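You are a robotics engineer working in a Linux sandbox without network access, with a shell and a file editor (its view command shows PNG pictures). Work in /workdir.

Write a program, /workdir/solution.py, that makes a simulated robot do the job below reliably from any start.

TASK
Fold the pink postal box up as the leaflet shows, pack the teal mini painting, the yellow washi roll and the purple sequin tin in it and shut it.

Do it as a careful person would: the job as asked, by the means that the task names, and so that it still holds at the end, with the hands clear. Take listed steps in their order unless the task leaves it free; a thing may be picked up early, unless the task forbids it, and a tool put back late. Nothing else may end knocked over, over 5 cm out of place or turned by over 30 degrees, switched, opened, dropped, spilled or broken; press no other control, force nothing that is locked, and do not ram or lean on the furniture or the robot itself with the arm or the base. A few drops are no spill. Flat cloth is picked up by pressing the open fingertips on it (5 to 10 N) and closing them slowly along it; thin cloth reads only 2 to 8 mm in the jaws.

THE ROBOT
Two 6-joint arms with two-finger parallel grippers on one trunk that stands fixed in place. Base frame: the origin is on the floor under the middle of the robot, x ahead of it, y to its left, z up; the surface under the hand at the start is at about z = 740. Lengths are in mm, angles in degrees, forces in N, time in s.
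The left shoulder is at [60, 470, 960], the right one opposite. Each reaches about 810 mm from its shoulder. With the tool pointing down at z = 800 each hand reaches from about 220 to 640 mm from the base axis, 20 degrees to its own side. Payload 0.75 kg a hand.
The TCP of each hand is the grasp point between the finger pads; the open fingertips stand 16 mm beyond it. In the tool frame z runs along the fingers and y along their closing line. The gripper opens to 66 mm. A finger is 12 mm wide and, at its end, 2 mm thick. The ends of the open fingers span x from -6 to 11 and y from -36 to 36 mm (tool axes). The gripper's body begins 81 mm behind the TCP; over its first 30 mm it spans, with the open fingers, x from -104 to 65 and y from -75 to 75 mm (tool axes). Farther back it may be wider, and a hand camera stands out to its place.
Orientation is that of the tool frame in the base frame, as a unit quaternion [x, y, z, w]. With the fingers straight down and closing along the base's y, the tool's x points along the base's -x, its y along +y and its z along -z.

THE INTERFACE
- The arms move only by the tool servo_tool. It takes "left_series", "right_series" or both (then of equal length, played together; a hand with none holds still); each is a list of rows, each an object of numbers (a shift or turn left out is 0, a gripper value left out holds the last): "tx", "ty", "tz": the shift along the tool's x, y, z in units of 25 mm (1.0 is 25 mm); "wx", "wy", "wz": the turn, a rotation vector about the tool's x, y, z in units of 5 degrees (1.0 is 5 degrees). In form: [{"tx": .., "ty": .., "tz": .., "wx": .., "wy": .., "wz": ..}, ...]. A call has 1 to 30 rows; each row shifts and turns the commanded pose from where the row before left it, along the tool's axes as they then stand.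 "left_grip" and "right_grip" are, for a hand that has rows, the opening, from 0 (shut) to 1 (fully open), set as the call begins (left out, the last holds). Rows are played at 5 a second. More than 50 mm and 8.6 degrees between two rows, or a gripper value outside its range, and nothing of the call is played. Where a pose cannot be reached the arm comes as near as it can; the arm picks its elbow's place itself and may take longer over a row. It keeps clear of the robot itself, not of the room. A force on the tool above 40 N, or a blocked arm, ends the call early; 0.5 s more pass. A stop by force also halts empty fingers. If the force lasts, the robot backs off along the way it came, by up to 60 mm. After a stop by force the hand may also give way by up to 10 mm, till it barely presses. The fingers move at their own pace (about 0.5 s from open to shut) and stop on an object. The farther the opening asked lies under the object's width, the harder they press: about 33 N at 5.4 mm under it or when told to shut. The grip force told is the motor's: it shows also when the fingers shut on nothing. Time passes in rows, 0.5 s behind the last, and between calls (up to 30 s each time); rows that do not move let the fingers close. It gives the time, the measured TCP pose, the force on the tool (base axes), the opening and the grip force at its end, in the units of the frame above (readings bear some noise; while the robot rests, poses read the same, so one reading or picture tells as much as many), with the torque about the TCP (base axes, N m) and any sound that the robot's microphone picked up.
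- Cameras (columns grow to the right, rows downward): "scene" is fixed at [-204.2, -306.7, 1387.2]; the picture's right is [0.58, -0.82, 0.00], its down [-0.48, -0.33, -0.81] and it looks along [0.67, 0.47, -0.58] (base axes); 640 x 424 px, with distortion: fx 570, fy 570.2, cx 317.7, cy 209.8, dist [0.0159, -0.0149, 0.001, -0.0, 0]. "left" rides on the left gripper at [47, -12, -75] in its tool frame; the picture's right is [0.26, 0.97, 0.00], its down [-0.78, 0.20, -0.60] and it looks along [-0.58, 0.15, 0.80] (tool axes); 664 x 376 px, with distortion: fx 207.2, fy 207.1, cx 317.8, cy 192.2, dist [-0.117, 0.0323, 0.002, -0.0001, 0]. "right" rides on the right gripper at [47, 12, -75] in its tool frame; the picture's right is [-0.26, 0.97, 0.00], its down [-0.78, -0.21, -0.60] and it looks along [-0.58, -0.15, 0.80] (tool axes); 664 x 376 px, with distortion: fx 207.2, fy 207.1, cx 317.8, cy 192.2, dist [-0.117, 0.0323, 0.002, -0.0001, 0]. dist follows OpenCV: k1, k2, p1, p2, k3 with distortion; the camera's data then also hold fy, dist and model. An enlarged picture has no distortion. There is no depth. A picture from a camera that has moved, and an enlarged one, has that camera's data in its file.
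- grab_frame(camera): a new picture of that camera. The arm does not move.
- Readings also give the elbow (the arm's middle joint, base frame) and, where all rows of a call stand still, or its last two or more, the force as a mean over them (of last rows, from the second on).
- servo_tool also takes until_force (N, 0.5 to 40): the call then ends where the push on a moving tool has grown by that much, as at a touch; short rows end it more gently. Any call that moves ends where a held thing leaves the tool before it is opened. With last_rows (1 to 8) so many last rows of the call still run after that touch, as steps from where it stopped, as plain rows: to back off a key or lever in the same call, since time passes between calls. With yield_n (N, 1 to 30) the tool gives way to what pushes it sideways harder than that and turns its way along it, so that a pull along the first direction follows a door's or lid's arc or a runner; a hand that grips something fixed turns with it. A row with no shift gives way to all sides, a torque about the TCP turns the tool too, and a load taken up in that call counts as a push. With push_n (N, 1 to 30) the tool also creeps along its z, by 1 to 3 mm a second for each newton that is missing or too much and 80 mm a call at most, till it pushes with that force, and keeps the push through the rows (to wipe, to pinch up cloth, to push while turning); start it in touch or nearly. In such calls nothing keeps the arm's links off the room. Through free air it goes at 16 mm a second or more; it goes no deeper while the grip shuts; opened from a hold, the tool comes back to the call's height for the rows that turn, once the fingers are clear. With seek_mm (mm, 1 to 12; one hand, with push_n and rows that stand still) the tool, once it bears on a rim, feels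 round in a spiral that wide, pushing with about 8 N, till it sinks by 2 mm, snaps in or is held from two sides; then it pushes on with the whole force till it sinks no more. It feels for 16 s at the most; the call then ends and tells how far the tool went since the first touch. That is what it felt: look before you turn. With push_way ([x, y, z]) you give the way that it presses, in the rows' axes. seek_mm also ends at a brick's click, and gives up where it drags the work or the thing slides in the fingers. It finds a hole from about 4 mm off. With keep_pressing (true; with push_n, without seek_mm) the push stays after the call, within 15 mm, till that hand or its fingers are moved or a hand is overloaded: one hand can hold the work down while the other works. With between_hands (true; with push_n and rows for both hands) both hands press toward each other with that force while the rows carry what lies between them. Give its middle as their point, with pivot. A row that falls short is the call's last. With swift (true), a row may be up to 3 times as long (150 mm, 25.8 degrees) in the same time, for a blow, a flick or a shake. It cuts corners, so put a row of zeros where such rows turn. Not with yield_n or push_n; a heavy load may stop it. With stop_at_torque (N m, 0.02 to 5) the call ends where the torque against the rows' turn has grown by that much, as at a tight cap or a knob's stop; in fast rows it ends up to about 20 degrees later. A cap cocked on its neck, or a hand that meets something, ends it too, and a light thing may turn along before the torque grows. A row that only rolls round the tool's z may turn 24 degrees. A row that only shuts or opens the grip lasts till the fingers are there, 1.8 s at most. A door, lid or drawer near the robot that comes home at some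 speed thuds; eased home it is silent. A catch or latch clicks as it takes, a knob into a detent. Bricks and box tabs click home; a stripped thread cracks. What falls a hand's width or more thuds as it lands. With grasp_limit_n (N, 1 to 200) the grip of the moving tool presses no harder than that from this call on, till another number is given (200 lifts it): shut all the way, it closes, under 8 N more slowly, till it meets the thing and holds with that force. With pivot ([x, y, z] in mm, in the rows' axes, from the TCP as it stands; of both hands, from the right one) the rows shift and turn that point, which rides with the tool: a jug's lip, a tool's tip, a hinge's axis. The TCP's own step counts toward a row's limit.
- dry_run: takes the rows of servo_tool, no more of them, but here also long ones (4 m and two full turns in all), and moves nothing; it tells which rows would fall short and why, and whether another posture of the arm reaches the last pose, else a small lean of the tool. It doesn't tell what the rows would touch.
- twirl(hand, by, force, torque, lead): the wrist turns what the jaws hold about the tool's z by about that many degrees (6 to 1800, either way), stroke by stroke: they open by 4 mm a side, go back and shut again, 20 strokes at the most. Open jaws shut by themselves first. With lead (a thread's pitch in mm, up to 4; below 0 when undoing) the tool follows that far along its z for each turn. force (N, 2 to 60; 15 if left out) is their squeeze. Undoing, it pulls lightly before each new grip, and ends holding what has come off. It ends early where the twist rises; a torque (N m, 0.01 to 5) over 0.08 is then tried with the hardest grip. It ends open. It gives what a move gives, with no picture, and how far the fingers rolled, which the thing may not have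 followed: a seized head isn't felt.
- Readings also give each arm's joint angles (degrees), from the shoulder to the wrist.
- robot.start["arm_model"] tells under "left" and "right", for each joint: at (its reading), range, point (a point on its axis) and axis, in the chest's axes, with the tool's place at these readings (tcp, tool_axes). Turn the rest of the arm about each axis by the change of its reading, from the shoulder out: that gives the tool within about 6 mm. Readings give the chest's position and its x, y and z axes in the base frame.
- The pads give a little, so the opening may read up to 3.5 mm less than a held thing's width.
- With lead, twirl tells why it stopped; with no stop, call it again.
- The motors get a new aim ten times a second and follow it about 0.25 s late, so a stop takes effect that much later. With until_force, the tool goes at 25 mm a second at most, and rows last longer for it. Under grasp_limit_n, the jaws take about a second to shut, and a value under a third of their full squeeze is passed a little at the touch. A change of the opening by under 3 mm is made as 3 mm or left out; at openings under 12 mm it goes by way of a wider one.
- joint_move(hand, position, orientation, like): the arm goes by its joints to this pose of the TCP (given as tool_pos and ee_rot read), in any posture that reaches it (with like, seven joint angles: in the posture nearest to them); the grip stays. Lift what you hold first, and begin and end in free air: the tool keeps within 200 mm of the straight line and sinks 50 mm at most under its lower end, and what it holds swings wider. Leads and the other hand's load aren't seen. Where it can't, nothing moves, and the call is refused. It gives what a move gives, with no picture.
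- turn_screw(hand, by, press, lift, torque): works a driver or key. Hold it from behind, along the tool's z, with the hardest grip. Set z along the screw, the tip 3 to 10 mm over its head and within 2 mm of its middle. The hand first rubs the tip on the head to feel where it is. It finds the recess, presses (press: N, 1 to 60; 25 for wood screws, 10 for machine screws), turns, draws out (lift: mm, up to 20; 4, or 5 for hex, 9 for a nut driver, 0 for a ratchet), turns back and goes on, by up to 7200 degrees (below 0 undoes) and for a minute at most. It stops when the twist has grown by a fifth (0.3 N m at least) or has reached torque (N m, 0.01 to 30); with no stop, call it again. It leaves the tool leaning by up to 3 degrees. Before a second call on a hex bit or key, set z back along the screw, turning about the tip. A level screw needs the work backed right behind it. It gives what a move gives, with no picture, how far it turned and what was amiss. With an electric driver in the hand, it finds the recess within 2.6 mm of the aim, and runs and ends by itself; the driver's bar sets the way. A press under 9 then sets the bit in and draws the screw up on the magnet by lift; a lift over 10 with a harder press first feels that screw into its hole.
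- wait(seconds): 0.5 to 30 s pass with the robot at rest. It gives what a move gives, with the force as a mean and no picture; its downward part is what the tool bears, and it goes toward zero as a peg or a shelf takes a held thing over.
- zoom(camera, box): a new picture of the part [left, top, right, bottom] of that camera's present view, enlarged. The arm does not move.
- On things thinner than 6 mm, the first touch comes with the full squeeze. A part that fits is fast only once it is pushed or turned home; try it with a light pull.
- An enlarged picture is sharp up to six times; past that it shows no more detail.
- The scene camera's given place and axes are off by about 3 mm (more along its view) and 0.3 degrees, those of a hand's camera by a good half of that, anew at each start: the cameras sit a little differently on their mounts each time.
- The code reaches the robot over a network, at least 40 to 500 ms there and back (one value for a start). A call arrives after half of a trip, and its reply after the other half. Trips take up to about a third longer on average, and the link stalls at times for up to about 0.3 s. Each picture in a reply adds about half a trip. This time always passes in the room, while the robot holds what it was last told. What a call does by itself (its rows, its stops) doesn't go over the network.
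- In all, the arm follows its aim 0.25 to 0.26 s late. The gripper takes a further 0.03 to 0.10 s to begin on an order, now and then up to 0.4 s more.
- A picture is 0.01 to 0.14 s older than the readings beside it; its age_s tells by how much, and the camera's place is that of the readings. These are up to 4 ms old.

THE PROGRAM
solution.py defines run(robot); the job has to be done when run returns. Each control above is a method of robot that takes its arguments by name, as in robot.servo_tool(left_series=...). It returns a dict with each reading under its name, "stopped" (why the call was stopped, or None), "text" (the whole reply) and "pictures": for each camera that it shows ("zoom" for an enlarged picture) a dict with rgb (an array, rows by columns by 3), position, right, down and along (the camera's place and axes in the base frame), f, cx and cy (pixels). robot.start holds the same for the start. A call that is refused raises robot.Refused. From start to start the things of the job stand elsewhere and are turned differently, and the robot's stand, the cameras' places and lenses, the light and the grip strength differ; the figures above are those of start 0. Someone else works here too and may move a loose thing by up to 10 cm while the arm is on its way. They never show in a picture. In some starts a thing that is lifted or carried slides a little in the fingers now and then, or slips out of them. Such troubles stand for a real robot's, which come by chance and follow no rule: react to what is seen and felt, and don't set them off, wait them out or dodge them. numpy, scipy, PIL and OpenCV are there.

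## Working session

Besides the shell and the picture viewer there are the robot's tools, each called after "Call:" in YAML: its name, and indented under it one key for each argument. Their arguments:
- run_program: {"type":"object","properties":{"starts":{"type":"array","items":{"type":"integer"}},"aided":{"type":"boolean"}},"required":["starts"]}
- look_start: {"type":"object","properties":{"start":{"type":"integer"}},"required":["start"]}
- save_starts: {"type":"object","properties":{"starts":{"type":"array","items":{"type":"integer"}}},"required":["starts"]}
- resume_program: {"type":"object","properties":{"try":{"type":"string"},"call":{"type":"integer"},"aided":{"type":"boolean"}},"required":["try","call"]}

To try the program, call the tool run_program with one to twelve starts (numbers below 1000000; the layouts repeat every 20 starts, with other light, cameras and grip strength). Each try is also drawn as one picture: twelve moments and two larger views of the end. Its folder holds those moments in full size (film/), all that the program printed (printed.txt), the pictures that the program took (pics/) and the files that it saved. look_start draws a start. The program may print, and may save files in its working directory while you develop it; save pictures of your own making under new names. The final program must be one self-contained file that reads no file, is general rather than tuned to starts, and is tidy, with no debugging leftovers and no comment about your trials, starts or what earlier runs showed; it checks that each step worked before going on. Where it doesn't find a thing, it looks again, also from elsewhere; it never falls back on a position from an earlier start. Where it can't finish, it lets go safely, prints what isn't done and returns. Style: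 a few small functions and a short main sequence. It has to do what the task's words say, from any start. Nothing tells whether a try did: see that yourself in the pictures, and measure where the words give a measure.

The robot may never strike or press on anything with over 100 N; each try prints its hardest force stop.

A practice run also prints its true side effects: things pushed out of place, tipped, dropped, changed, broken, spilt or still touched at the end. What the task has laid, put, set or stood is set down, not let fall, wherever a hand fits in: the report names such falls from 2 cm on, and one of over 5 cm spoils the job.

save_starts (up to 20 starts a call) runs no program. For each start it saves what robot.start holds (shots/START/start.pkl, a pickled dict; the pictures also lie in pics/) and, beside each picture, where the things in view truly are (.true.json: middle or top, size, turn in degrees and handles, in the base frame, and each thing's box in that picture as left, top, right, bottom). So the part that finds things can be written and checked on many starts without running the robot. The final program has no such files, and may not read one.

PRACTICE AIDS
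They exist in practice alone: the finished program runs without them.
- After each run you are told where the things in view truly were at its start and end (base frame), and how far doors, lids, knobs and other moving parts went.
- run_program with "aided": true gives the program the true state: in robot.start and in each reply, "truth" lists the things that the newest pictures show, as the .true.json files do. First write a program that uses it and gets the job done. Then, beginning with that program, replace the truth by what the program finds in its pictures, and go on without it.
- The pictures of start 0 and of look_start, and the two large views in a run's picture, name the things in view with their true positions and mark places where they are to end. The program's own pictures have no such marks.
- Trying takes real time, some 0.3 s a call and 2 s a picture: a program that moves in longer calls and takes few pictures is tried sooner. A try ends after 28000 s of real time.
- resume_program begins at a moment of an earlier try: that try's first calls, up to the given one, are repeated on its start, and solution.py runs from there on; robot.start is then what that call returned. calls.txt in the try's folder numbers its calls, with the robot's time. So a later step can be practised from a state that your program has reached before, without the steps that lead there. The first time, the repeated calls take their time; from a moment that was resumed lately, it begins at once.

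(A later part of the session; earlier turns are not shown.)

```bash
cd /workdir/src && cat a_math.py b_arm.py c_rig.py
```

```text
"""Folds the pink postal box, packs the three things in it and shuts it."""
import contextlib
import copy
import re

import cv2
import numpy as np
from scipy.optimize import least_squares
from scipy.spatial.transform import Rotation

X, Y, Z = np.eye(3)


class Failed(Exception):
    """A step could not be done."""


# ---------------------------------------------------------------- geometry

def V(*values):
    return np.array(values, float)


def unit(v):
    return np.asarray(v, float) / np.linalg.norm(v)


def cos(deg):
    return np.cos(np.radians(deg))


def sin(deg):
    return np.sin(np.radians(deg))


def Rx(a):
    return np.array([[1, 0, 0], [0, cos(a), -sin(a)], [0, sin(a), cos(a)]])


def Ry(a):
    return np.array([[cos(a), 0, sin(a)], [0, 1, 0], [-sin(a), 0, cos(a)]])


def Rz(a):
    return np.array([[cos(a), -sin(a), 0], [sin(a), cos(a), 0], [0, 0, 1]])


def turn(vector):
    """The rotation matrix of a rotation vector in degrees."""
    return cv2.Rodrigues(np.radians(np.asarray(vector, float)))[0]


def turn_of(R):
    return np.degrees(Rotation.from_matrix(R).as_rotvec())


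def between(a, b, step, swing):
    """Poses from a (left out) to b, at most step mm and swing degrees apart."""
    w = turn_of(a[1].T @ b[1])
    n = int(max(1, np.ceil(np.linalg.norm(b[0] - a[0]) / step), np.ceil(np.linalg.norm(w) / swing)))
    return [(a[0] + (b[0] - a[0]) * k / n, a[1] @ turn(w * k / n)) for k in range(1, n + 1)]


def glide(*keys, count=8):
    """Numbers, or rows of numbers, that go evenly from key to key; the first key is left out."""
    return [row for a, b in zip(keys, keys[1:]) for row in np.linspace(a, b, count + 1)[1:]]


def raised(pose, height):
    return pose[0] + height * Z, pose[1]


def drawn_back(pose, distance):
    return pose[0] - distance * pose[1][:, 2], pose[1]


def closing(way, lean=0.0, tilt=0.0):
    """Tool axes: fingers down with y along way, then the tips swung by lean toward y and by tilt toward x."""
    return np.column_stack([np.cross(way, -Z), way, -Z]) @ Rx(-lean) @ Ry(tilt)


def pointing(heading, tilt, spin):
    """Tool axes: fingers down and turned by spin, then tilted so that they point toward heading."""
    return turn(tilt * V(sin(heading), -cos(heading), 0)) @ Rz(spin) @ closing(Y)


# -------------------------------------------------------------- kinematics

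SHOULDER = {"left": V(60, 470, 960), "right": V(60, -470, 960)}
UPPER_ARM, FOREARM, HAND, TIP = V(60, 0, 300), 300.0, 199.7, 16.0
JOINT_LOW, JOINT_HIGH = V(-175, -104, 2, -175, -105, -175), V(175, 70, 178, 175, 126, 175)


def links(hand, q):
    """Elbow, wrist, TCP and tool axes at the joint angles q."""
    upper = Rz(q[0]) @ Ry(q[1])
    fore = upper @ Ry(q[2])
    R = fore @ Rz(q[3]) @ Ry(q[4]) @ Rz(q[5])
    elbow = SHOULDER[hand] + upper @ UPPER_ARM
    wrist = elbow + FOREARM * fore[:, 2]
    return elbow, wrist, wrist + HAND * R[:, 2], R


def forward(hand, q):
    return links(hand, q)[2:]


def inverse(hand, p, R, like=None):
    """Joint angles (elbow up) for a TCP pose; out of reach, those of the stretched arm."""
    d = p - HAND * R[:, 2] - SHOULDER[hand]
    upper, bend = np.linalg.norm(UPPER_ARM), np.degrees(np.arctan2(UPPER_ARM[0], UPPER_ARM[2]))
    span = min(np.linalg.norm(d), upper + FOREARM - 0.01)
    base = np.degrees(np.arctan2(d[1], d[0]))
    elbow = np.degrees(np.arccos((span ** 2 - upper ** 2 - FOREARM ** 2) / (2 * upper * FOREARM)))
    lift = np.degrees(np.arccos(unit(d)[2]) - np.arccos((span ** 2 + upper ** 2 - FOREARM ** 2) / (2 * span * upper)))
    M = (Rz(base) @ Ry(lift + elbow)).T @ R
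    roll, pitch, spin = np.degrees([np.arctan2(M[1, 2], M[0, 2]), np.arccos(np.clip(M[2, 2], -1, 1)),
                                    np.arctan2(M[2, 1], -M[2, 0])])
    q = V(base, lift - bend, elbow + bend, roll, pitch, spin)
    if like is None:
        return q
    flipped = V(*q[:3], roll % 360 - 180, -pitch, spin % 360 - 180)
    return min(q, flipped, key=lambda c: np.abs(c - like).sum())


def weight_on(hand, q):
    """Rough torque (N m) of the arm's own weight at each joint."""
    elbow, wrist, _, R = links(hand, q)
    out = V(cos(q[0]), sin(q[0]), 0)
    tool = 0.9 * 9.81e-3 * (R @ V(-8, 0, 85))
    fore = (Rz(q[0]) @ Ry(q[1] + q[2]))
    at_elbow = (tool + 1.3 * 9.81e-3 * (wrist - elbow)) @ out
    at_shoulder = at_elbow + 2.1 * 9.81e-3 * (elbow - SHOULDER[hand]) @ out
    moment = V(-tool[1], tool[0], 0)
    return V(0, at_shoulder, at_elbow, moment @ fore[:, 2], moment @ (fore @ Rz(q[3]))[:, 1], 0)


def push_torques(hand, q, force):
    """Torque (N m) at each joint while the fingertips push with this force."""
    def work(q):
        p, R = forward(hand, q)
        return (p + TIP * R[:, 2]) @ force / 1000

    return (V(*[work(q + 0.01 * step) for step in np.eye(6)]) - work(q)) / np.radians(0.01) if any(force) else np.zeros(6)


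# -------------------------------------------------------------------- arms

# Errors of the readings: joint zeros, joint scales, sag under weight, base shift, base tilt, camera mount.
ERROR_MEAN = np.r_[np.zeros(6), -0.4, -0.6, -0.45, 0, 0, 0, 0, 0, -0.18, -0.2, -0.1, 0, np.zeros(11)]
ERROR_SPREAD = np.r_[2, 2, 2, 4, 4, 4, [0.3] * 6, 0.01, 0.05, 0.08, 0.2, 0.2, 0.01, 10, 10, 5, 0.2, 0.2,
                     [1.5] * 3, [0.2] * 3]
MID_POSTURE = {"left": V(-40, 25, 100, 0, 55, -40), "right": V(55, 40, 75, 0, 55, 55)}
FRICTION = V(0.15, 1.1, 0.55, 0.25, 0.25, 0.25)
STIFFNESS = V(130, 200, 240, 60, 100, 30)


def hand_balls(pose, width):
    """Balls (x, y, z, radius) that together take in the hand."""
    balls = V(*[(0, side * (width / 2 + 0.22 * depth), -depth, 7 + 0.28 * depth) for side in (1, -1) for depth in (6, 22, 42, 68)],
              (0, 52, -102, 36), (0, -52, -102, 36), (42, 0, -100, 32), (-84, 0, -133, 40), (-35, 0, -130, 40),
              (0, 0, -140, 45), (0, 0, -190, 50))
    return np.column_stack([pose[0] + balls[:, :3] @ pose[1].T, balls[:, 3]])


class Arm:
    """One arm: maps readings to true poses, and true poses to commands that make up for joint friction."""

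    def __init__(self, name):
        self.name = name
        self.error = ERROR_MEAN.copy()
        self.q = None
        self.command, self.command_known = None, False
        self.lean = np.zeros(6)
        self.lags = []
        self.lag_fit = np.column_stack([np.zeros(6), np.zeros(6), FRICTION, np.zeros(6)])
        self.mid_weight = weight_on(name, MID_POSTURE[name])

    def read(self, reply):
        p, R = V(*reply[self.name + "_tool_pos"]), Rotation.from_quat(reply[self.name + "_ee_rot"]).as_matrix()
        like = np.delete(V(*reply[self.name + "_joint angles"]), 2)
        if self.name == "left":
            like *= V(-1, 1, 1, -1, 1, -1)
        self.q = inverse(self.name, p, R, like)
        self.width = reply[self.name + "_width"]

    def joint_error(self, q, error):
        return (error[:6] + error[6:12] * (q - MID_POSTURE[self.name]) / 100
                + error[12:18] * (weight_on(self.name, q) - self.mid_weight))

    def true_pose(self, q=None, error=None):
        """The fingertips' true place and the tool's true axes at the readings q."""
        q = self.q if q is None else q
        error = self.error if error is None else error
        p, R = forward(self.name, q + self.joint_error(q, error))
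        tilt, shoulder = turn([*error[21:23], 0]), SHOULDER[self.name]
        return shoulder + error[18:21] + tilt @ (p + TIP * R[:, 2] - shoulder), tilt @ R

    def joints_for(self, pose, like=None):
        """The readings at which the fingertips truly have this pose."""
        tilt, shoulder = turn([*self.error[21:23], 0]), SHOULDER[self.name]
        R = tilt.T @ pose[1]
        q = inverse(self.name, shoulder + tilt.T @ (pose[0] - shoulder - self.error[18:21]) - TIP * R[:, 2], R, like)
        return q - self.joint_error(q - self.joint_error(q, self.error), self.error)

    def margin(self, poses):
        """The least angle that any joint has left to its end on a path; the stretched elbow counts as an end."""
        q, least = None, np.inf
        for pose in poses:
            q = self.joints_for(pose, q)
            least = min(least, *(q - JOINT_LOW), *(JOINT_HIGH - q), q[2] - 14)
        return least

    def balls(self, q):
        elbow, wrist, _, _ = links(self.name, q)
        limbs = [(*centre + self.error[18:21], 58) for centre in glide(SHOULDER[self.name], elbow, wrist)]
        return np.vstack([limbs, hand_balls(self.true_pose(q), self.width)])

    def lag_terms(self, q, lean):
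        load = weight_on(self.name, q) - self.mid_weight
        return np.column_stack([np.ones(6), load, lean, lean * load * V(0, 1, 1, 0, 0, 0)])

    def lag(self, q, lean):
        """By how much each joint trails its command when it was last driven the way of lean."""
        return np.sum(self.lag_fit * self.lag_terms(q, lean), axis=1)

    def learn_lag(self, before):
        """Refits the lag after a move through free air, trusting recent moves most."""
        lag = inverse(self.name, *self.command, self.q) - self.q
        slid = (np.abs(self.lean) > 0.99) & (np.abs(self.q - before) > 0.08)
        self.lags = self.lags[-60:] + [(self.lag_terms(self.q, self.lean), lag, slid, self.q)]
        terms, lags, used, places = (np.array(column) for column in zip(*self.lags))
        weights = used / (0.08 + 0.004 * np.abs(places - self.q).max(axis=1))[:, None]
        for j in range(6):
            prior = 1 / V(0.5, 0.15, 0.3 * FRICTION[j] + 0.05, 0.05)
            A = np.vstack([terms[:, j] * weights[:, j, None], np.diag(prior)])
            b = np.r_[lags[:, j] * weights[:, j], prior * V(0, 0, FRICTION[j], 0)]
            self.lag_fit[j] = np.linalg.lstsq(A, b, rcond=None)[0]

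    def commands(self, poses, press=0, way=-Z):
        """The commands that take the fingertips through these true poses, pressing down with press newtons."""
        aims, at = [], self.q
        for pose, force in zip(poses, np.broadcast_to(press, len(poses))):
            q = self.joints_for(pose, at)
            drive = np.abs(q - at) > 0.04
            torque = push_torques(self.name, q, force * way)
            self.lean = np.where(drive, np.sign(q - at), np.where(np.abs(torque) > 0.3, np.sign(torque), self.lean))
            at = np.where(drive, q, at)
            aims.append(forward(self.name, q + self.lag(q, self.lean) + np.degrees(torque / STIFFNESS)))
        return [aim for a, b in zip([self.command] + aims, aims) for aim in between(a, b, 48, 8.4)]

    def row_toward(self, aim):
        p, R = between(self.command, aim, 49, 8.5)[0]
        shift, spin = self.command[1].T @ (p - self.command[0]), turn_of(self.command[1].T @ R)
        self.command = p, R
        return dict(zip(("tx", "ty", "tz", "wx", "wy", "wz"), map(float, [*shift / 25, *spin / 5])))

    def halted(self):
        """After a stop the robot itself sets the command, to about the one that holds the arm where it is."""
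        self.command, self.command_known = forward(self.name, self.q + self.lag(self.q, np.zeros(6))), False

    def true_view(self, view, q=None, error=None):
        """A hand camera's view with the camera where it truly is."""
        q = self.q if q is None else q
        error = self.error if error is None else error
        (read_p, read_R), (tip, R) = forward(self.name, q), self.true_pose(q, error)
        mount = read_R.T @ (view.place - read_p) - TIP * Z + error[23:26]
        return view.at(tip + R @ mount, R @ turn(error[26:29]) @ read_R.T @ view.axes)

    def calibrate(self, sightings):
        """Fits the reading errors to (readings, view as told, view as it truly was, covariance) tuples."""
        floor = np.diag(V(0.4, 0.4, 0.4, 0.1, 0.1, 0.1) ** 2)
        weights = [np.linalg.inv(np.linalg.cholesky(cov + floor)) for *_, cov in sightings]

        def misfit(error):
            parts = [(error - ERROR_MEAN) / ERROR_SPREAD]
            for (q, told, real, _), weight in zip(sightings, weights):
                view = self.true_view(told, q, error)
                parts.append(weight @ np.r_[view.place - real.place, turn_of(view.axes @ real.axes.T)])
            return np.concatenate(parts)

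        fit = least_squares(misfit, self.error, loss="soft_l1", f_scale=2.0, x_scale=ERROR_SPREAD)
        self.error = fit.x
        return np.sqrt(np.mean(fit.fun[len(fit.x):] ** 2))


RESTS = {"left": [(270, 490, 1080), (340, 540, 1020), (230, 560, 1080), (230, 380, 1080), (420, 560, 1020), (150, 300, 1080)],
         "right": [(270, -400, 1080), (330, -470, 1000), (230, -330, 1080), (310, -600, 1000), (160, -260, 1060), (200, -680, 1020)]}
OPEN, FIRM = 66.0, 200


class Rig:
    """The robot, moved in true poses of the fingertips, and what it knows of the box."""

    def __init__(self, robot):
        self.robot = robot
        self.arms = {name: Arm(name) for name in SHOULDER}
        self.box = self.home = None
        self.packed, self.heard = set(), ""
        self.scene, self.scene_error = View(robot.start["pictures"]["scene"]), np.zeros(6)
        self.note(robot.start)
        self.rest = {hand: self.rest_pose(hand) for hand in RESTS}

    def rest_pose(self, hand):
        """The resting pose in which an arm hides the least of the table from the scene camera."""
        arm, rays = self.arms[hand], grid(range(220, 640, 20), range(-330, 560, 20), [BOARD_Z]) - self.scene.place
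        poses = [(V(*point), closing(Y)) for point in RESTS[hand]]
        hidden = [self.scene.blocked(rays, arm.balls(arm.joints_for(pose)) + (0, 0, 0, 12)).sum() for pose in poses]
        return poses[np.argmin(hidden + 8 * np.arange(len(poses)))]

    def note(self, reply):
        self.reply = reply
        self.heard += "".join(re.findall("heard.*", reply.get("text", "")))
        for arm in self.arms.values():
            arm.read(reply)

    def pose(self, hand):
        return self.arms[hand].true_pose()

    def swing(self, hand, pose):
        """A move by the joints through free air, after which the commanded pose is known exactly."""
        arm = self.arms[hand]
        p, R = forward(hand, arm.joints_for(pose))
        self.note(self.robot.joint_move(hand=hand, position=p.tolist(), like=list(self.reply[hand + "_joint angles"]),
                                        orientation=Rotation.from_matrix(R).as_quat().tolist()))
        arm.command, arm.command_known = (p, R), True
        self.check_stop()

    def check_stop(self):
        if self.reply["stopped"] or "out of reach" in self.reply["text"]:
            for arm in self.arms.values():
                arm.halted()
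            raise Failed(self.reply["stopped"] or "a pose was out of reach")

    def play(self, paths, press=0, way=-Z, width=None, slips=0, **options):
        """Runs the hands through their lists of poses together; the jaws may lose their load slips times."""
        grips = {} if width is None else {hand + "_grip": float(min(1, width / OPEN)) for hand in paths}
        aims = {hand: self.arms[hand].commands(poses, press, way) for hand, poses in paths.items()}
        done, count = 0, max(map(len, aims.values()))
        while done < count:
            rows, held = range(done, min(done + 30, count)), {hand: [arm.command] for hand, arm in self.arms.items()}
            series = {hand + "_series": [self.arms[hand].row_toward(a[:row + 1][-1]) for row in rows] for hand, a in aims.items()}
            self.note(self.robot.servo_tool(**series, **grips, **options))
            try:
                self.check_stop()
                done += len(rows)
            except Failed as stop:
                if "left the tool" not in str(stop) or not slips:
                    raise
                done += min(int(re.search(r"\d+", "%s 30" % stop).group()), len(rows)) - 1
                aims, slips, options = {**held, **aims}, slips - 1, {}

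    def follow(self, hand, poses, **options):
        self.play({hand: poses}, **options)

    def move(self, hand, *poses, step=20, swing=6, **options):
        """Straight lines through the poses."""
        path = [self.pose(hand)]
        for pose in poses:
            path += between(path[-1], pose, step, swing)
        self.follow(hand, path[1:], **options)

    def travel(self, hand, pose, height=880, **options):
        """Rises to a clear height, goes over by the joints and comes down to a pose in free air."""
        arm, (here, R) = self.arms[hand], self.pose(hand)
        first, last = (V(*here[:2], max(here[2], height)), R), (V(*pose[0][:2], max(pose[0][2], height)), pose[1])
        if not arm.command_known:
            self.move(hand, first)
            self.swing(hand, first)
        before, a, b = arm.q, arm.joints_for(first, arm.q), arm.joints_for(last)
        count = int(max(np.abs(b - a).sum() / 12, np.linalg.norm(last[0] - first[0]) / 35)) + 1
        over = [(first[0] + s * (last[0] - first[0]), arm.true_pose(a + s * (b - a))[1]) for s in glide(0, 1, count=count)]
        self.follow(hand, between(self.pose(hand), first, 25, 8) + over + between(last, pose, 20, 8), **options)
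        arm.learn_lag(before)

    def park(self, hand, height=880, **options):
        if np.linalg.norm(self.pose(hand)[0] - self.rest[hand][0]) > 30:
            self.travel(hand, self.rest[hand], height, **options)

    def grip(self, hand, width, **options):
        self.note(self.robot.servo_tool(**{hand + "_series": [{}] * 2, hand + "_grip": float(min(1, width / OPEN))}, **options))
        self.check_stop()

    def check_width(self, hand, low, high, what):
        if not low < self.arms[hand].width < high:
            raise Failed("%s is not in the %s hand" % (what, hand))

    def wait(self, seconds):
        self.note(self.robot.wait(seconds=seconds))

    def picture(self, camera):
        """A new picture, with the camera where the robot says that it is."""
        return View(self.robot.grab_frame(camera=camera)["pictures"][camera])

    def true_view(self, camera, told):
        """A view with the camera where it truly is and the arms before it blanked out."""
        view = told.nudged(self.scene_error) if camera == "scene" else self.arms[camera].true_view(told)
        return view.without(np.vstack([arm.balls(arm.q) for arm in self.arms.values() if arm.name != camera]))

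    def view(self, camera):
        return self.true_view(camera, self.picture(camera))

    def close_up(self, points):
        """An enlarged scene view that takes in these points."""
        pixels = self.scene.project(points)
        low, high = np.maximum(np.nanmin(pixels, 0), 0), np.minimum(np.nanmax(pixels, 0), self.scene.rgb.shape[1::-1])
        reply = self.robot.zoom(camera="scene", box=[int(edge) for edge in (*low, *high)])
        return self.true_view("scene", View(reply["pictures"]["zoom"]))
```

```bash
cd /workdir/src && cat h_tray.py
```

```text
# ---------------------------------------------------------------- the tray

def check_fold(rig, name, least):
    if rig.box.angles[name] < least:
        raise Failed("the %s does not stay up" % name)


def take(rig, hand, pose, height, what, thickness=CARD, width=OPEN):
    """Comes along a panel to a pose and pinches it there."""
    rig.travel(hand, drawn_back(pose, 50), height, width=width, grasp_limit_n=FIRM)
    rig.move(hand, pose)
    rig.grip(hand, 0)
    rig.check_width(hand, thickness / 4, thickness + 4, what)


def release(rig, hand, width=16):
    rig.grip(hand, width)
    rig.move(hand, drawn_back(rig.pose(hand), 55))


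def hold_down(rig, pose, press, width=OPEN):
    """Sets the right fingertips down and leaves them pressing."""
    rig.travel("right", raised(pose, 8), 860, width=width)
    rig.follow("right", [raised(pose, 3), pose, pose], press=[0, press / 2, press])


def side_pose(box, side, along, out, up, rock, finger=0):
    """The left hand across a side's crease, rocked outward, with a point of its jaws out from the crease and up."""
    s = SIGN[side]
    return box.pose((s * (71.5 + out), along, up), closing(X, s * rock), (0, s * finger, 0))


def lift_side(rig, side):
    """Clamps a flat side between a fingertip at its edge and one at its crease, and rocks it off the board."""
    arm, box, s = rig.arms["left"], rig.box, SIGN[side]

    def pose(*place):
        return side_pose(box, side, 78, *place)

    def fingertip(outer):
        tip, R = rig.pose("left")
        x, _, z = box.local(tip + s * outer * arm.width / 2 * R[:, 1])
        return s * x - 71.5, z

    rig.travel("left", pose(72, 8, -6, 33), 840, width=OPEN)
    rig.follow("left", [pose(72, up, -6, 33) for up in (5, 2, 0, -1)], press=[0, 0, 0, 1])
    board = fingertip(1)[1]
    rig.follow("left", [pose(out, board, -6, 33) for out in np.linspace(71, 62, 7)], press=2, way=-Z - 2 * s * X)
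    out, card = fingertip(-1)[0] - 0.3, board + CARD
    rig.follow("left", [pose(out, card + up, rock, -33) for rock, up in ((-4.5, 2.2), (-3, 0.5), (-2, 0), (-2, 0))],
               press=[2, 2, 5, 9])
    out = fingertip(-1)[0]
    rig.follow("left", [pose(out, card, -2, -32.5)] * 3, width=0, grasp_limit_n=7, press=9)
    rocks = glide(-2, 10, count=7) + glide(10, 55, count=16)
    with contextlib.suppress(Failed):
        rig.follow("left", [pose(out, card + 2 * sin(rock), rock, -arm.width / 2) for rock in rocks],
                   press=np.interp(rocks, (20, 38), (9, 3)))
        rig.grip("left", 0, grasp_limit_n=20)
    rig.follow("left", [pose(out, card + 2, rock, -33) for rock in (55, 55, 50, 45, 40)], width=OPEN, grasp_limit_n=FIRM)
    rig.follow("left", [pose(out - inward, card + up, 38, -33) for inward, up in ((0, 4), (1, 7), (2, 10), (6, 16), (13, 24), (21, 35))])
    rig.box = box.folded({side + " side": 24})


def side_held(box, side, angle):
    return side_pose(box, side, 20, 45 * cos(angle), CARD / 2 + 45 * sin(angle), angle - 90)


def raise_side(rig, side):
    """Pinches a lifted side, slides the box by it to where both hands reach well, and bends it over."""
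    name = side + " side"
    over = side_pose(rig.box, side, 20, 70 * cos(rig.box.angles[name]) + 6, 7, 0, 33)
    rig.travel("left", over, 840, width=OPEN)
    rig.follow("left", [raised(over, -1)] * 4, width=0, grasp_limit_n=14)
    rig.move("left", side_held(rig.box, side, 90), step=5, grasp_limit_n=30, slips=2)
    rig.grip("left", 0, grasp_limit_n=FIRM)
    rig.check_width("left", 0.8, 6, "the " + name)
    x, y = rig.home.spot[:2]
    rig.box = rig.box.moved(np.clip(400, x - 38, x + (42 if x < 385 else 0)), np.clip(y, 240, 270))
    rig.move("left", side_held(rig.box, side, 90), step=12)
    rig.follow("left", [side_held(rig.box, side, angle) for angle in glide(90, 135, 78, count=10)])
    rig.follow("left", [drawn_back(side_held(rig.box, side, 78), back) for back in (0, 0, 15, 35, 55)], width=30)
    rig.box = rig.box.folded({name: 66})


def start_side(rig, side):
    name = side + " side"
    look_over(rig, name)
    for _ in range(3):
        if rig.box.angles[name] < 15:
            lift_side(rig, side)
            look_over(rig, name)
    check_fold(rig, name, 15)
    if rig.box.angles[name] < 55:
        raise_side(rig, side)


def hold_front(rig):
    poses = [rig.box.pose((0, -190, CARD), closing(X, 0, tilt)) for tilt in (29, 34, 38)]
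    pose = next((p for p in poses if rig.arms["right"].margin([p]) > 12), poses[-1])
    if np.linalg.norm(rig.pose("right")[0] - pose[0]) > 15:
        hold_down(rig, pose, 11)


def crease_side(rig, side):
    """Pushes a half raised side far over with the shut fingers, so that it springs back to upright."""
    name, s = side + " side", SIGN[side]
    ears = {side + " front ear": -12, side + " back ear": -12}

    def push(angle):
        return rig.box.folded({name: angle}).pose((s * 129.5, -20, 0), closing(X, -s * 10), name=name)

    look_over(rig, name)
    for over in (149, 153, 156):
        first = rig.box.angles[name] - 18
        hold_front(rig)
        rig.travel("left", push(first), 855, width=0)
        rig.follow("left", [push(angle) for angle in glide(first, over - 9, count=16) + glide(over - 9, over, count=4)])
        rig.wait(15)
        rig.follow("left", [push(angle) for angle in glide(over, 68, count=14)])
        rig.box = rig.box.folded({name: 87, **ears})
        look_over(rig, name, *ears)
        if rig.box.angles[name] > 82:
            return
    raise Failed("the %s does not stay up" % name)


def fold_ear(rig, side, end):
    """Pinches an ear from above and turns it far in, so that it springs back to square."""
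    name, s = "%s %s ear" % (side, end), SIGN[side]
    over, seconds = (150, 2) if end == "front" else (160, 15)

    def held(angle, face, wall=90):
        return rig.box.folded({side + " side": wall, name: angle}).pinch(name, (121 * s, 108 * SIGN[end]), -s * X, face)

    look_over(rig, name)
    hold_front(rig)
    first, rest = rig.box.angles[name], 0.6 * over - 6
    angles = glide(first, over, count=20)
    face = max((1, -1), key=lambda face: rig.arms["left"].margin([held(angle, face) for angle in angles]))
    rig.travel("left", (held(first, face, rig.box.angles[side + " side"])[0], held(first, face)[1]), 855, width=36)
    rig.follow("left", [held(first, face)] * 3, width=0, grasp_limit_n=FIRM)
    rig.check_width("left", 0.8, 6, "the " + name)
    rig.follow("left", [held(angle, face) for angle in angles])
    rig.wait(seconds)
    rig.check_width("left", 0.8, 6, "the " + name)
    rig.follow("left", [held(angle, face) for angle in glide(over, rest, count=9)])
    rig.follow("left", [raised(held(rest, face), up) for up in (0, 0, 15, 35, 55)], width=24)
    rig.box = rig.box.folded({name: rest})


# ----------------------------------------------------------- the front wall

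FRONT = ("front", "top", "inner")


def side_grip(box, wall=88):
    return box.folded({"far side": wall}).pinch("far side", (123, 28), (-cos(32), -sin(32), 0))


def take_far_side(rig):
    take(rig, "left", side_grip(rig.box, rig.box.angles["far side"]), 855, "the far side", width=32)


def release_far_side(rig):
    rig.follow("left", [raised(side_grip(rig.box), 2)])
    rig.grip("left", 20)
    rig.move("left", raised(side_grip(rig.box), 12), raised(drawn_back(side_grip(rig.box), 45), 12), step=12)


def slide_box(rig, *spots):
    """Takes the box by its far side and slides it through these places."""
    take_far_side(rig)
    rig.move("left", *(side_grip(rig.box.moved(*spot)) for spot in spots), step=12)
    rig.box = rig.box.moved(*spots[-1])
    rig.check_width("left", 0.8, 6, "the far side")
    release_far_side(rig)


def under_front(box, wall, reach=55):
    """The right hand with its lower fingertip on the outer face of the inner wall, this far from its crease."""
    curl = min(wall / 5, 12)
    return box.folded({"front": wall, "top": curl, "inner": curl}).pose(
        (15, -143.5 - reach, 0), Rz(-wall / 5) @ closing(Y, 55 + wall / 5), (0, -22, 0), "inner")


def lift_front(rig):
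    """The left hand tips the box up, so that the right one gets a finger under the front wall and swings it upright."""
    take_far_side(rig)
    rig.travel("right", raised(under_front(rig.box, 0, 110), 60), 830, width=44)
    rig.move("left", raised(side_grip(rig.box), 55))
    rig.move("right", *(raised(under_front(rig.box, 0, reach), 22) for reach in (100, 55)))
    steps = [(s, rig.box.shifted(s * min(0, 235 - rig.box.spot[1]) * Y)) for s in np.linspace(0, 1, 11)]
    rig.play({"left": [raised(side_grip(box), 55 * (1 - s)) for s, box in steps],
              "right": [raised(under_front(box, 45 * s), 28 * (1 - s)) for s, box in steps]})
    rig.box = steps[-1][1].folded({"front": 48})
    rig.follow("left", [side_grip(rig.box)] * 2, press=6)
    rig.follow("right", [under_front(rig.box, wall) for wall in glide(45, 88, count=10)])
    rig.wait(3)
    rig.follow("right", [under_front(rig.box, *key) for key in glide((88, 55), (40, 55), (35, 115), count=6)])
    release_far_side(rig)
    rig.park("right")


def raise_front(rig):
    rig.park("right")
    look_over(rig, *FRONT)
    if rig.box.angles["front"] < 30:
        lift_front(rig)
        look_over(rig, *FRONT)
    check_fold(rig, "front", 30)


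def curl_pose(box, wall, curl, width, lean, reach):
    """The right hand with its leading fingertip on the outer face of the inner wall, this far from its crease."""
    return box.folded({"front": wall, "top": curl, "inner": curl}).pose(
        (10, -143.5 - reach, 0), closing(Y, lean, -22 * (1 - lean / 48)), (0, width / 2, 0), "inner")


def room_for(box, middles):
    """How far the nearest thing is from the box's footprint."""
    gaps = [np.inf]
    for name, middle in middles.items():
        x, y, _ = box.local(middle)
        gaps += [np.hypot(max(abs(x) - half, 0), max(front - y, 0)) - max(THINGS[name]) * 0.6
                 for half, front in ((76, -80), (130, 140))]
    return min(gaps)


def way_to_roll(rig):
    """A way for the box past the things to a place where the right hand reaches the front wall well."""
    middles, here = spot_things(rig, THINGS), rig.box.spot[:2]
    for x, y in sorted(grid(range(330, 431, 5), range(50, 151, 5)), key=lambda spot: np.hypot(spot[0] - 395, spot[1] - 65)):
        corner = x, max(y, here[1] - 20)
        boxes = [rig.box.moved(*spot) for spot in np.linspace(corner, (x, y), 12)]
        if (min(room_for(box, middles) for box in boxes) > 8
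                and rig.arms["right"].margin([curl_pose(boxes[-1], 90, 90, 0, 0, -20)]) > 10):
            return corner, (x, y)
    raise Failed("there is no room to roll the front wall in")


def bring_forward(rig):
    look_over(rig, *FRONT)
    slide_box(rig, *way_to_roll(rig))


def curl_front(rig):
    """Pushes the raised front wall upright and its inner half over and down, between the right hand's jaws."""
    def jaws(curl):
        return min(OPEN, 7 + 94 * cos(curl) + 3 * sin(curl))

    def pushing(wall, curl):
        return curl_pose(box, wall, curl, OPEN, 48 - (curl - 10) / 6, 57 - (curl - 10) / 4)

    def closing_in(curl):
        wall = 87 + (curl - 52) * 3 / 38
        return curl_pose(box, wall, curl, jaws(curl), 180 - wall - curl, 47)

    box = rig.box
    wall, curl = box.angles["front"] - 10, np.clip((box.angles["top"] + box.angles["inner"]) / 2, 0, 52)
    rig.travel("right", drawn_back(pushing(wall, curl), 60), width=OPEN, grasp_limit_n=FIRM)
    rig.move("right", pushing(wall, curl), step=12)
    keys = glide((wall, curl), (86, max(curl, 10)), count=12) + glide((87, max(curl, 10)), (87, 52), count=16)
    rig.follow("right", [pushing(*key) for key in keys], slips=3)
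    for first, last in ((52, 60), (60, 68), (68, 76), (76, 83), (83, 90)):
        rig.follow("right", [closing_in(curl) for curl in glide(first, last, count=3)], width=max(jaws(last), 20), slips=4)


def press_front(rig, y):
    """Presses on the doubled wall's top, harder and harder, till both tabs have clicked."""
    top = rig.box.pose((5, y, 73), closing(Y, 0, -22))
    rig.move("right", raised(top, 25), raised(top, 4), step=7, width=0)
    with contextlib.suppress(Failed):
        for force in range(10, 31, 4):
            if rig.heard.count("click") < 2:
                rig.follow("right", [top] * 3, press=[force - 4, force - 2, force])
    rig.move("right", raised(top, 40))


def latch_front(rig):
    """Squeezes the doubled wall, so that its tabs ride to their slots, and pushes it down till they click."""
    def low(reach):
        return curl_pose(rig.box, 90, 90, 10, 0, reach)

    rig.heard = ""
    rig.follow("right", [low(reach) for reach in (47, 47, 53, 59, 61)], width=32, slips=3)
    rig.follow("right", [low(reach) for reach in (58, 56, 54, 53, 52, 52)], width=0, slips=3)
    if rig.arms["right"].width > 10:
        rig.follow("right", [low(reach) for reach in glide(52, 46)], slips=3)
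    rig.check_width("right", 5, 13, "the doubled front wall")
    y = rig.box.local(rig.pose("right")[0])[1] + 1
    for squeeze in (9, 14):
        if rig.heard.count("click") < 2:
            rig.follow("right", [low(reach) for reach in (52, 52, 48, 44, 40, 38, 38)], width=13, slips=3)
            rig.follow("right", [low(reach) for reach in [42] * 6 + glide(42, 62, count=12)], width=0, grasp_limit_n=squeeze,
                       press=np.clip(np.arange(-5, 13) * 2, 0, squeeze + 3), slips=3)
    rig.follow("right", [low(62)] * 3, width=13, grasp_limit_n=FIRM, press=5, slips=3)
    rig.follow("right", [low(62)] * 2, width=24, slips=3)
    rig.move("right", drawn_back(low(58), 95))
    if rig.heard.count("click") < 2:
        press_front(rig, y)


def roll_front(rig):
    look_over(rig, *FRONT)
    if rig.box.angles["front"] < 82 or "click" not in rig.heard:
        take_far_side(rig)
        rig.follow("left", [side_grip(rig.box)] * 2, press=6)
        rig.box = rig.box.shifted(rig.pose("left")[0] - side_grip(rig.box)[0])
        if rig.box.angles["front"] < 82:
            curl_front(rig)
        else:
            rig.travel("right", curl_pose(rig.box, 90, 90, 10, 0, 47), width=36)
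        latch_front(rig)
        release_far_side(rig)
        rig.park("right")
        rig.box = rig.box.folded({"front": 90, "top": 80, "inner": 99, "near side": 89, "far side": 89,
                                  "near front ear": 90, "far front ear": 90})
        look_over(rig, "front")
    check_fold(rig, "front", 82)
    if "click" not in rig.heard:
        raise Failed("the front wall's tabs did not click")
```

```bash
cd /workdir/src && cat d_box.py i_lid.py j_pack.py m_main.py
```

```text
# ----------------------------------------------------------------- the box

# Box frame: origin on the board under the middle of the floor panel; x away from the robot, y toward the lid.
BOARD_Z, CARD = 748.0, 3.0
SIGN = {"near": -1, "far": 1, "front": -1, "back": 1}


def panel_table():
    """Each panel's parent, a point of its crease, the way it extends from there, and its outline, all lying flat."""
    def mirrored(*half):
        return [*half, *((-x, y) for x, y in half[::-1])]

    panels = {"floor": (None, (0, -66.5), Y, mirrored((71.5, -66.5), (71.5, 66.5))),
              "front": ("floor", (0, -66.5), -Y, mirrored((73, -66.5), (73, -137))),
              "top": ("front", (0, -136.5), -Y, mirrored((69, -137), (68.7, -143.5))),
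              "inner": ("top", (0, -143.5), -Y, mirrored((68.7, -143.5), (65.8, -211), (56.5, -211), (54.5, -214),
                                                         (24, -214), (22, -211))),
              "back": ("floor", (0, 66.5), Y, mirrored((71.5, 66.5), (71.5, 137.2))),
              "lid": ("back", (0, 137.2), Y, mirrored((67.8, 137.2), (67.8, 260.2))),
              "flap": ("lid", (0, 260.2), Y, mirrored((62.3, 260.2), (50.7, 322)))}
    wall = V((71.5, -63.7), (141.3, -63.7), (141.3, 63.7), (71.5, 63.7))
    ear = V((74.7, 63.7), (139.5, 63.7), (139.5, 103.3), (129.5, 123.2), (74.7, 123.2))
    wing = V((67.8, 143.7), (79, 146), (92.5, 154), (104, 167), (117, 186), (129, 211.5), (129, 229.2), (67.8, 253.3))
    for side in ("near", "far"):
        s = SIGN[side]
        panels[side + " side"] = ("floor", (71.5 * s, 0), s * X, wall * (s, 1))
        panels[side + " wing"] = ("lid", (67.5 * s, 0), s * X, wing * (s, 1))
        for end in ("front", "back"):
            panels["%s %s ear" % (side, end)] = (side + " side", (0, 63.5 * SIGN[end]), SIGN[end] * Y, ear * (s, SIGN[end]))
    return panels


PANELS = panel_table()


def panel_chart():
    chart = np.full((600, 320), -1, np.int16)
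    for number, panel in enumerate(PANELS.values()):
        cv2.fillPoly(chart, [np.round(V(*panel[3]) + (160, 240)).astype(np.int32)], number)
    return chart


def panel_at(points):
    """The number of the panel that each point of the flat blank lies on, or -1."""
    cells = np.clip(np.nan_to_num(points[..., :2]) + (160.5, 240.5), 0, (319, 599)).astype(int)
    return CHART[cells[..., 1], cells[..., 0]]


def rim_table():
    """Points along all panels' edges: their panels' numbers, their places on the flat blank and the way out there."""
    rows = []
    for number, panel in enumerate(PANELS.values()):
        corners = np.column_stack([panel[3], np.zeros(len(panel[3]))])
        sides = np.roll(corners, -1, 0) - corners
        sense = np.sign(np.cross(corners, sides).sum())
        for corner, side, length in zip(corners, sides, np.linalg.norm(sides, axis=1)):
            for s in np.linspace(2.5, length - 2.5, int(length / 4)) if length > 9 else []:
                rows.append((number, corner + side * s / length, sense * np.cross(side / length, Z)))
    return [np.array(column) for column in zip(*rows)]


CHART = panel_chart()
RIM_PANEL, RIM, RIM_OUT = rim_table()


class Box:
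    """Where the box is (x, y, yaw) and how far each crease is folded; the floor's angle tips the whole box."""

    def __init__(self, spot, angles=None):
        self.spot, self.angles = V(*spot), {**dict.fromkeys(PANELS, 0.0), **(angles or {})}
        self.frames = {None: (V(*spot[:2], BOARD_Z), Rz(spot[2]))}
        for name, (parent, crease, out, _) in PANELS.items():
            shift, R = self.frames[parent]
            crease, fold = V(*crease, CARD / 2), turn(self.angles[name] * V(out[1], -out[0], 0))
            self.frames[name] = shift + R @ (crease - fold @ crease), R @ fold
        self.shifts, self.turns = (np.array(column) for column in zip(*map(self.frames.get, PANELS)))

    def folded(self, angles):
        return Box(self.spot, {**self.angles, **angles})

    def moved(self, x, y):
        return Box((x, y, 0), self.angles)

    def shifted(self, shift):
        return Box(self.spot + V(*shift[:2], 0), self.angles)

    def toward(self, angles, step):
        """The box's states on the way to these fold angles."""
        first, last = V(*map(self.angles.get, angles)), V(*angles.values())
        count = int(np.abs(last - first).max() / step) + 1
        return [self.folded(dict(zip(angles, row))) for row in glide(first, last, count=count)]

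    def at(self, points, name=None):
        """Where points of a panel, given as on the flat blank, are in the base frame."""
        shift, R = self.frames[name]
        return np.asarray(points, float) @ R.T + shift

    def local(self, points):
        shift, R = self.frames[None]
        return (points - shift) @ R

    def pose(self, point, R, finger=(0, 0, 0), name=None):
        """The pose that puts a point of the tool (from between the fingertips) at a point of the box or of a panel."""
        R = Rz(self.spot[2]) @ R
        return self.at(point, name) - R @ V(*finger), R

    def pinch(self, name, point, toward, face=1):
        """The pose with the fingertips on both faces of a panel at a point, pointing along it as told."""
        R = self.frames[name][1]
        y, z = face * R[:, 2], R @ unit(toward)
        return self.at((*point, CARD / 2)[:3], name), np.column_stack([np.cross(y, z), y, z])

    def rim(self, eye, offset=0):
        """The rim points of the panels' faces that are turned to the eye."""
        inner_face = np.sum((eye - self.shifts) * self.turns[:, :, 2], axis=1) > CARD / 2
        flat = RIM + offset + np.outer(inner_face[RIM_PANEL], CARD * Z)
        return np.einsum("nij,nj->ni", self.turns[RIM_PANEL], flat) + self.shifts[RIM_PANEL]

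    def meets(self, eye, rays):
        """Which of these rays from the eye meet the card."""
        start, rays = np.einsum("pi,pij->pj", eye - self.shifts, self.turns)[:, None], rays @ self.turns
        reach = (CARD / 2 - start[..., 2]) / (rays[..., 2] + 1e-12)
        on_panel = panel_at(start + reach[..., None] * rays) == np.arange(len(PANELS))[:, None]
        return np.any(on_panel & (reach > 0), axis=0)


# ----------------------------------------------------------------- the lid

def front_grip(box):
    return box.pinch("front", (0, -98, 5), (sin(22), cos(22), 0))


def wing_grip(box, side):
    s = SIGN[side]
    return box.pinch(side + " wing", (113 * s, 218), (-s * sin(20), -cos(20), 0), s)


def flap_grip(box):
    return box.pinch("flap", (0, 302), (-sin(12), -cos(12), 0), -1)


def take_front(rig, x, *loose):
    """The right hand takes the front wall and turns the box till its lid points at x, where the left one has room."""
    if np.linalg.norm(rig.pose("right")[0] - front_grip(rig.box)[0]) > 20:
        look_over(rig, *loose)
        take(rig, "right", front_grip(rig.box), 840, "the front wall", 10, 36)
    wall = rig.box.at((0, -63, 0))
    yaw = np.clip((wall[0] - x) / 7.5, -10, 10)
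    rig.box = Box((*(wall + Rz(yaw) @ V(0, 63, 0))[:2], yaw), rig.box.angles)
    rig.move("right", front_grip(rig.box), swing=1.5)
    look_over(rig, *loose)


def bend(rig, grips, angles, step):
    """Folds the box to these angles with the hands that hold it."""
    states = rig.box.toward(angles, step)
    rig.play({hand: [grip(box) for box in states] for hand, grip in grips.items()})
    rig.box = states[-1]


def tuck_ears(rig):
    """Nudges both back ears inward, so that the back wall does not catch on them."""
    def behind(y, z=46):
        return rig.box.pose((0, y, z), closing(X, 0, -28), (-6, 0, 0))

    rig.travel("left", behind(95, 70), 900, width=50)
    rig.move("left", behind(85), behind(55), behind(80), behind(100, 90), step=8)


def fold_back(rig):
    """The right hand tips the tray, so that the left one can take the lid by a wing and bring the back wall up."""
    def wing(box):
        return wing_grip(box, "near")

    take_front(rig, 410, "back")
    if rig.box.angles["back"] < 20:
        tuck_ears(rig)
        rig.travel("left", rig.box.pose((0, 190, 160), closing(X)))
        bend(rig, {"right": front_grip}, {"floor": 30}, 4)
        look(rig, "floor")
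    take(rig, "left", wing(rig.box), 980, "the near wing")
    bend(rig, {"right": front_grip, "left": wing}, {"floor": 0, "back": 88, "lid": 4}, 4)
    rig.wait(5)
    bend(rig, {"left": wing}, {"back": 40, "lid": 0}, 4)
    release(rig, "left")


def fold_wing(rig, side):
    """Rolls a wing far over the lid, so that it springs back to square."""
    def wing(box):
        return wing_grip(box, side)

    name = side + " wing"
    take_front(rig, 410 if side == "near" else min(390, rig.home.spot[0] + 15), "back", "lid", name)
    for over, seconds in ((158, 10), (162, 20), (165, 30)):
        take(rig, "left", wing(rig.box), 980, "the " + name)
        bend(rig, {"left": wing}, {"back": 32, "lid": 0}, 4)
        bend(rig, {"left": wing}, {name: over}, 7)
        rig.wait(seconds)
        bend(rig, {"left": wing}, {name: 92}, 8)
        release(rig, "left")
        look_over(rig, "back", "lid", "flap", name)
        if rig.box.angles[name] > 86:
            return
    raise Failed("the %s does not stay up" % name)


def fold_flap(rig):
    take_front(rig, 390, "back", "lid", "flap")
    take(rig, "left", flap_grip(rig.box), 960, "the flap")
    for back, lid, flap in ((15, 10, 60), (3, 6, 137), (15, 10, 75), (35, 2, 70)):
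        bend(rig, {"left": flap_grip}, {"back": back, "lid": lid, "flap": flap}, 4)
    release(rig, "left")
    release(rig, "right", 30)
    rig.park("right")
    look_over(rig, "back", "lid", "flap")
    if rig.box.angles["flap"] < 55:
        raise Failed("the flap does not stay up")


def bring_back(rig):
    """Slides the box back to the left, where it is packed and shut."""
    look_over(rig, "back")
    slide_box(rig, (np.clip(rig.home.spot[0], 360, 400), min(rig.home.spot[1] + 100, 220)))


def front_stop(box, y=-61, z=73):
    return box.pose((0, y, z), closing(-X, 0, -66), (9, 0, 0))


def push_lid(rig, width, *keys, count=6):
    rig.follow("left", [lid_push(rig.box, width, *key) for key in glide(*keys, count=count)], width=width, slips=3)


def lid_push(box, width, back, lid, along, lean, gap=0):
    """The left hand's rear fingertip on the outer face of the lid, this far from its crease."""
    return box.folded({"back": back, "lid": lid}).pose((0, 137.2 + along, -gap), closing(Y, -lean, -12),
                                                       (0, width / 2, 0), "lid")


def raise_lid(rig):
    """Gets under the lid, pushes the back wall upright, and strokes up the lid, which keeps that wall up."""
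    back, lid = rig.box.angles["back"], rig.box.angles["lid"]
    behind = back, lid, 135, 60, 40
    rig.travel("left", lid_push(rig.box, 0, *behind), 960, width=0)
    push_lid(rig, 0, behind, (back, lid, 95, 60, 25), (max(back, 35), max(lid, 5), 70, 60, 5),
             (max(back, 76), max(lid, 6), 45, 68, 0), (91, 0, -6, 68, 0), count=7)
    rig.wait(5)
    push_lid(rig, 0, (91, 0, -6, 68), (91, 30, 10, 60), (91, 40, 35, 50), (91, 42, 60, 45), (91, 44, 85, 45), count=4)


def shut_lid(rig):
    """The left hand swings the lid over and tucks the flap in, while the right one holds the front wall down."""
    look_over(rig, "back", "lid", "flap")
    hold_down(rig, front_stop(rig.box), 8, 60)
    if rig.box.angles["back"] + rig.box.angles["lid"] < 40:
        tuck_ears(rig)
    raise_lid(rig)
    push_lid(rig, OPEN, (91, 44, 85, 45), (91, 44, 88, 45), (90, 48, 93, 8))
    push_lid(rig, 60, (90, 48, 93, 8), (89, 51, 85, 0), count=4)
    push_lid(rig, 52, (89, 51, 85, 0), (88, 54, 66, 0), (89, 71, 70, 0))
    rig.move("right", front_stop(rig.box, -66, 80), front_stop(rig.box, -150, 100))
    push_lid(rig, OPEN, (89, 71, 70, 0), (90, 72, 70, 30), (90, 92, 85, 30), count=8)
    rig.box = rig.box.folded({"back": 89, "lid": 91, "flap": 89})
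    rig.park("right")
    look_over(rig, "lid")
    if rig.box.angles["back"] + rig.box.angles["lid"] < 174:
        raise Failed("the lid is not down")


# ----------------------------------------------------------------- packing

# Where each thing is set down in the box, and the way that the jaws close there.
BERTHS = {"teal mini painting": (-22, 4, Y), "yellow washi roll": (-10, 29, X), "purple sequin tin": (38, 3, Y)}


def hand_room(rig, pose, others=()):
    """How far the open hand stays from the leaflet behind the board, the robot's deck, the tray and other things."""
    balls = hand_balls(pose, OPEN)
    centres, radii = balls[:, :3], balls[:, 3]
    x, _, z = rig.home.local(centres).T
    beside_tray = np.maximum(np.abs(rig.box.local(centres) - (0, 0, 37)) - (74, 68, 37), 0)
    gaps = [(190 + 0.6 * z - x) * 0.86, np.maximum(centres[:, 0] - 185, centres[:, 2] - 835),
            np.linalg.norm(beside_tray, axis=1)]
    gaps += [np.linalg.norm(centres - middle, axis=1) - max(THINGS[name]) * 0.55 for name, middle in others]
    return np.min(gaps - radii)


def nearer_hand(middle):
    reach = {hand: np.linalg.norm((middle - SHOULDER[hand])[:2]) for hand in SHOULDER}
    return "left" if reach["left"] < max(560, reach["right"]) else "right"


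def heading_to(hand, point):
    return np.degrees(np.arctan2(*(point[:2] - SHOULDER[hand][:2])[::-1]))


def measure_thing(rig, hand, name, middle):
    """A thing's middle and yaw, from a view by the hand that will take it."""
    outward = heading_to(hand, middle)
    for tilt, swerve in sorted(grid((0, 12, 24, 36), range(-120, 121, 20)), key=lambda option: np.abs(option).sum()):
        pose = drawn_back((middle, pointing(outward, tilt, outward + swerve)), 110)
        if rig.arms[hand].margin([pose]) > 12 and hand_room(rig, pose) > 12:
            rig.travel(hand, pose, 920, width=OPEN)
            return fit_thing(rig.view(hand), name, middle)
    raise Failed("the %s is out of reach" % name)


def best_grasp(rig, hand, name, place, others):
    """The most upright grasp of a thing that the hand reaches and has room for."""
    outward, best = heading_to(hand, place), (-np.inf, None)
    spins = range(0, 360, 15) if is_round(name) else (place[3] - 90, place[3] + 90)
    for tilt, spin in grid(range(0, 37, 4), spins):
        R = pointing(outward, tilt, spin)
        pose = place[:3] + 4 * R[:, 2], R
        margin, room = rig.arms[hand].margin([pose, raised(pose, 50)]), hand_room(rig, pose, others)
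        if margin > 8 and room > -5:
            best = max(best, (min(margin, 30) / 5 + min(room, 15) - tilt - 100 * abs(R[2, 1]), pose), key=lambda b: b[0])
    if best[1] is None:
        raise Failed("the %s cannot be grasped where it lies" % name)
    return best[1]


def aim_at(rig, hand, name, middle, others):
    """Hovers over a thing till two views in a row agree on where it lies; returns the grasp."""
    place = measure_thing(rig, hand, name, middle)
    for _ in range(3):
        grasp = best_grasp(rig, hand, name, place, others)
        rig.travel(hand, drawn_back(grasp, 60), 830)
        before, place = place, fit_thing(rig.view(hand), name, V(*place[:2], middle[2]))
        shift, spin = place[:3] - before[:3], 0 if is_round(name) else (place[3] - before[3] + 90) % 180 - 90
        if np.linalg.norm(shift) < 12 and abs(spin) < 10:
            return grasp[0] + shift, Rz(spin) @ grasp[1]
    raise Failed("the %s does not lie still" % name)


def carry(rig, hand, name, grasp, goal, height):
    """Picks a thing up and sets it down with the hand at goal."""
    width = THINGS[name][0]
    rig.move(hand, drawn_back(grasp, 25), grasp, step=10)
    rig.grip(hand, 0, grasp_limit_n=15)
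    rig.check_width(hand, width - 10, width + 5, "the " + name)
    rig.travel(hand, (V(*goal[0][:2], height), goal[1]), height)
    held = drawn_back(rig.pose(hand), 4)[0]
    goal = goal[0] + (held - fit_thing(rig.view(hand), name, held)[:3]) * V(1, 1, 0), goal[1]
    rig.move(hand, raised(goal, 12))
    rig.check_width(hand, width - 10, width + 5, "the " + name)
    rig.follow(hand, [raised(goal, 7), raised(goal, 3), goal, goal], press=[0, 0, 1, 3])
    rig.grip(hand, width + 6, grasp_limit_n=FIRM)
    rig.move(hand, raised(goal, 24), step=8)


def handover_pose(rig, hand, grasp, others):
    """Where a hand can set a thing down, tilted as it took it, for the left hand to take it upright."""
    def merit(pose):
        return min(rig.arms[hand].margin([pose, raised(pose, 50)]), hand_room(rig, pose, others),
                   rig.arms["left"].margin([raised((pose[0], closing(X)), 50)]),
                   *(np.linalg.norm(pose[0] - middle) - 70 for _, middle in others))

    xs = range(max(280, int(rig.home.spot[0]) - 135), 420, 20)
    pose = max(((V(x, y, BOARD_Z + 4), Rz(spin) @ grasp[1]) for x, y, spin in grid(xs, range(-20, 81, 20), range(-30, 91, 30))),
               key=merit)
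    if merit(pose) < 0:
        raise Failed("there is no room to pass a thing on")
    return pose


def berth_pose(rig, name):
    x, y, way = BERTHS[name]
    return rig.box.pose((x, y, CARD + 4), closing(way))


def is_packed(rig, name):
    """Looks into the tray from above."""
    rig.travel("left", rig.box.pose((-65, 0, 150), closing(Y)), 900, width=OPEN)
    middle = spot_thing(rig, [rig.view("left")], name)
    return middle is not None and np.all(np.abs(rig.box.local(middle)[:2]) < (65, 58))


def push_aside(rig, name):
    """Pushes a thing that has just been set down toward the front wall, to make room."""
    x, y, way = BERTHS[name]
    edge = THINGS[name][0] / 2 + 6
    rig.grip("left", 0)
    keys = (y + edge + 5, 30, 14), (y + edge + 5, 9, 14), (edge - 23, 9, 4), (edge - 17, 30, 4)
    rig.move("left", *(rig.box.pose((x, *point), closing(way, lean)) for *point, lean in keys), step=6)


def pack(rig, name):
    """Puts a thing into the box; one that the left hand cannot take upright is first brought nearer."""
    look_over(rig, "back")
    for passed_on in range(3):
        middles = spot_things(rig, [other for other in THINGS if other not in rig.packed])
        middle, others = middles.pop(name), list(middles.items())
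        if np.all(np.abs(rig.box.local(middle)[:2]) < (65, 58)):
            break
        hand = "left" if passed_on else nearer_hand(middle)
        grasp = aim_at(rig, hand, name, middle, others)
        if hand == "left" and grasp[1][2, 2] < -0.995:
            carry(rig, hand, name, grasp, berth_pose(rig, name), BOARD_Z + 92)
            if name == "teal mini painting":
                push_aside(rig, name)
            break
        carry(rig, hand, name, grasp, handover_pose(rig, hand, grasp, others), BOARD_Z + 36)
        rig.park(hand, 830)
    if not is_packed(rig, name):
        raise Failed("the %s is not in the box" % name)
    rig.packed.add(name)


# ------------------------------------------------------------ main sequence

def let_go(rig):
    """Opens both hands a little, draws them back and takes them to their resting poses."""
    for hand, arm in rig.arms.items():
        for _ in range(3):
            with contextlib.suppress(Failed, rig.robot.Refused):
                if rig.pose(hand)[0][2] < 1000:
                    release(rig, hand, max(arm.width + 6, 24))
                rig.park(hand, 960, grasp_limit_n=FIRM)
                break


def attempt(rig, step, *details):
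    """Runs a step, from a fresh look again where it fails; tells whether it worked."""
    for _ in range(4):
        try:
            step(rig, *details)
            return True
        except (Failed, rig.robot.Refused) as trouble:
            print("%s: %s" % (" ".join((step.__name__, *details)), trouble))
            let_go(rig)
    return False


def start_sides(rig):
    for side in ("far", "near") if rig.home.spot[0] < 385 else ("near", "far"):
        start_side(rig, side)


STEPS = [(get_bearings,), (start_sides,), (crease_side, "near"), (crease_side, "far"),
         (fold_ear, "near", "front"), (fold_ear, "far", "front"), (fold_ear, "far", "back"), (fold_ear, "near", "back"),
         (raise_front,), (bring_forward,), (roll_front,), (fold_back,), (fold_wing, "near"), (fold_wing, "far"),
         (fold_flap,), (bring_back,), *((pack, name) for name in THINGS), (shut_lid,)]


def run(robot):
    rig = Rig(robot)
    for number, step in enumerate(STEPS):
        if not attempt(rig, *step):
            print("Not done:", ", ".join(" ".join((work.__name__, *details)) for work, *details in STEPS[number:]))
            return
    let_go(rig)
    print("The box is folded, packed and shut.")
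```

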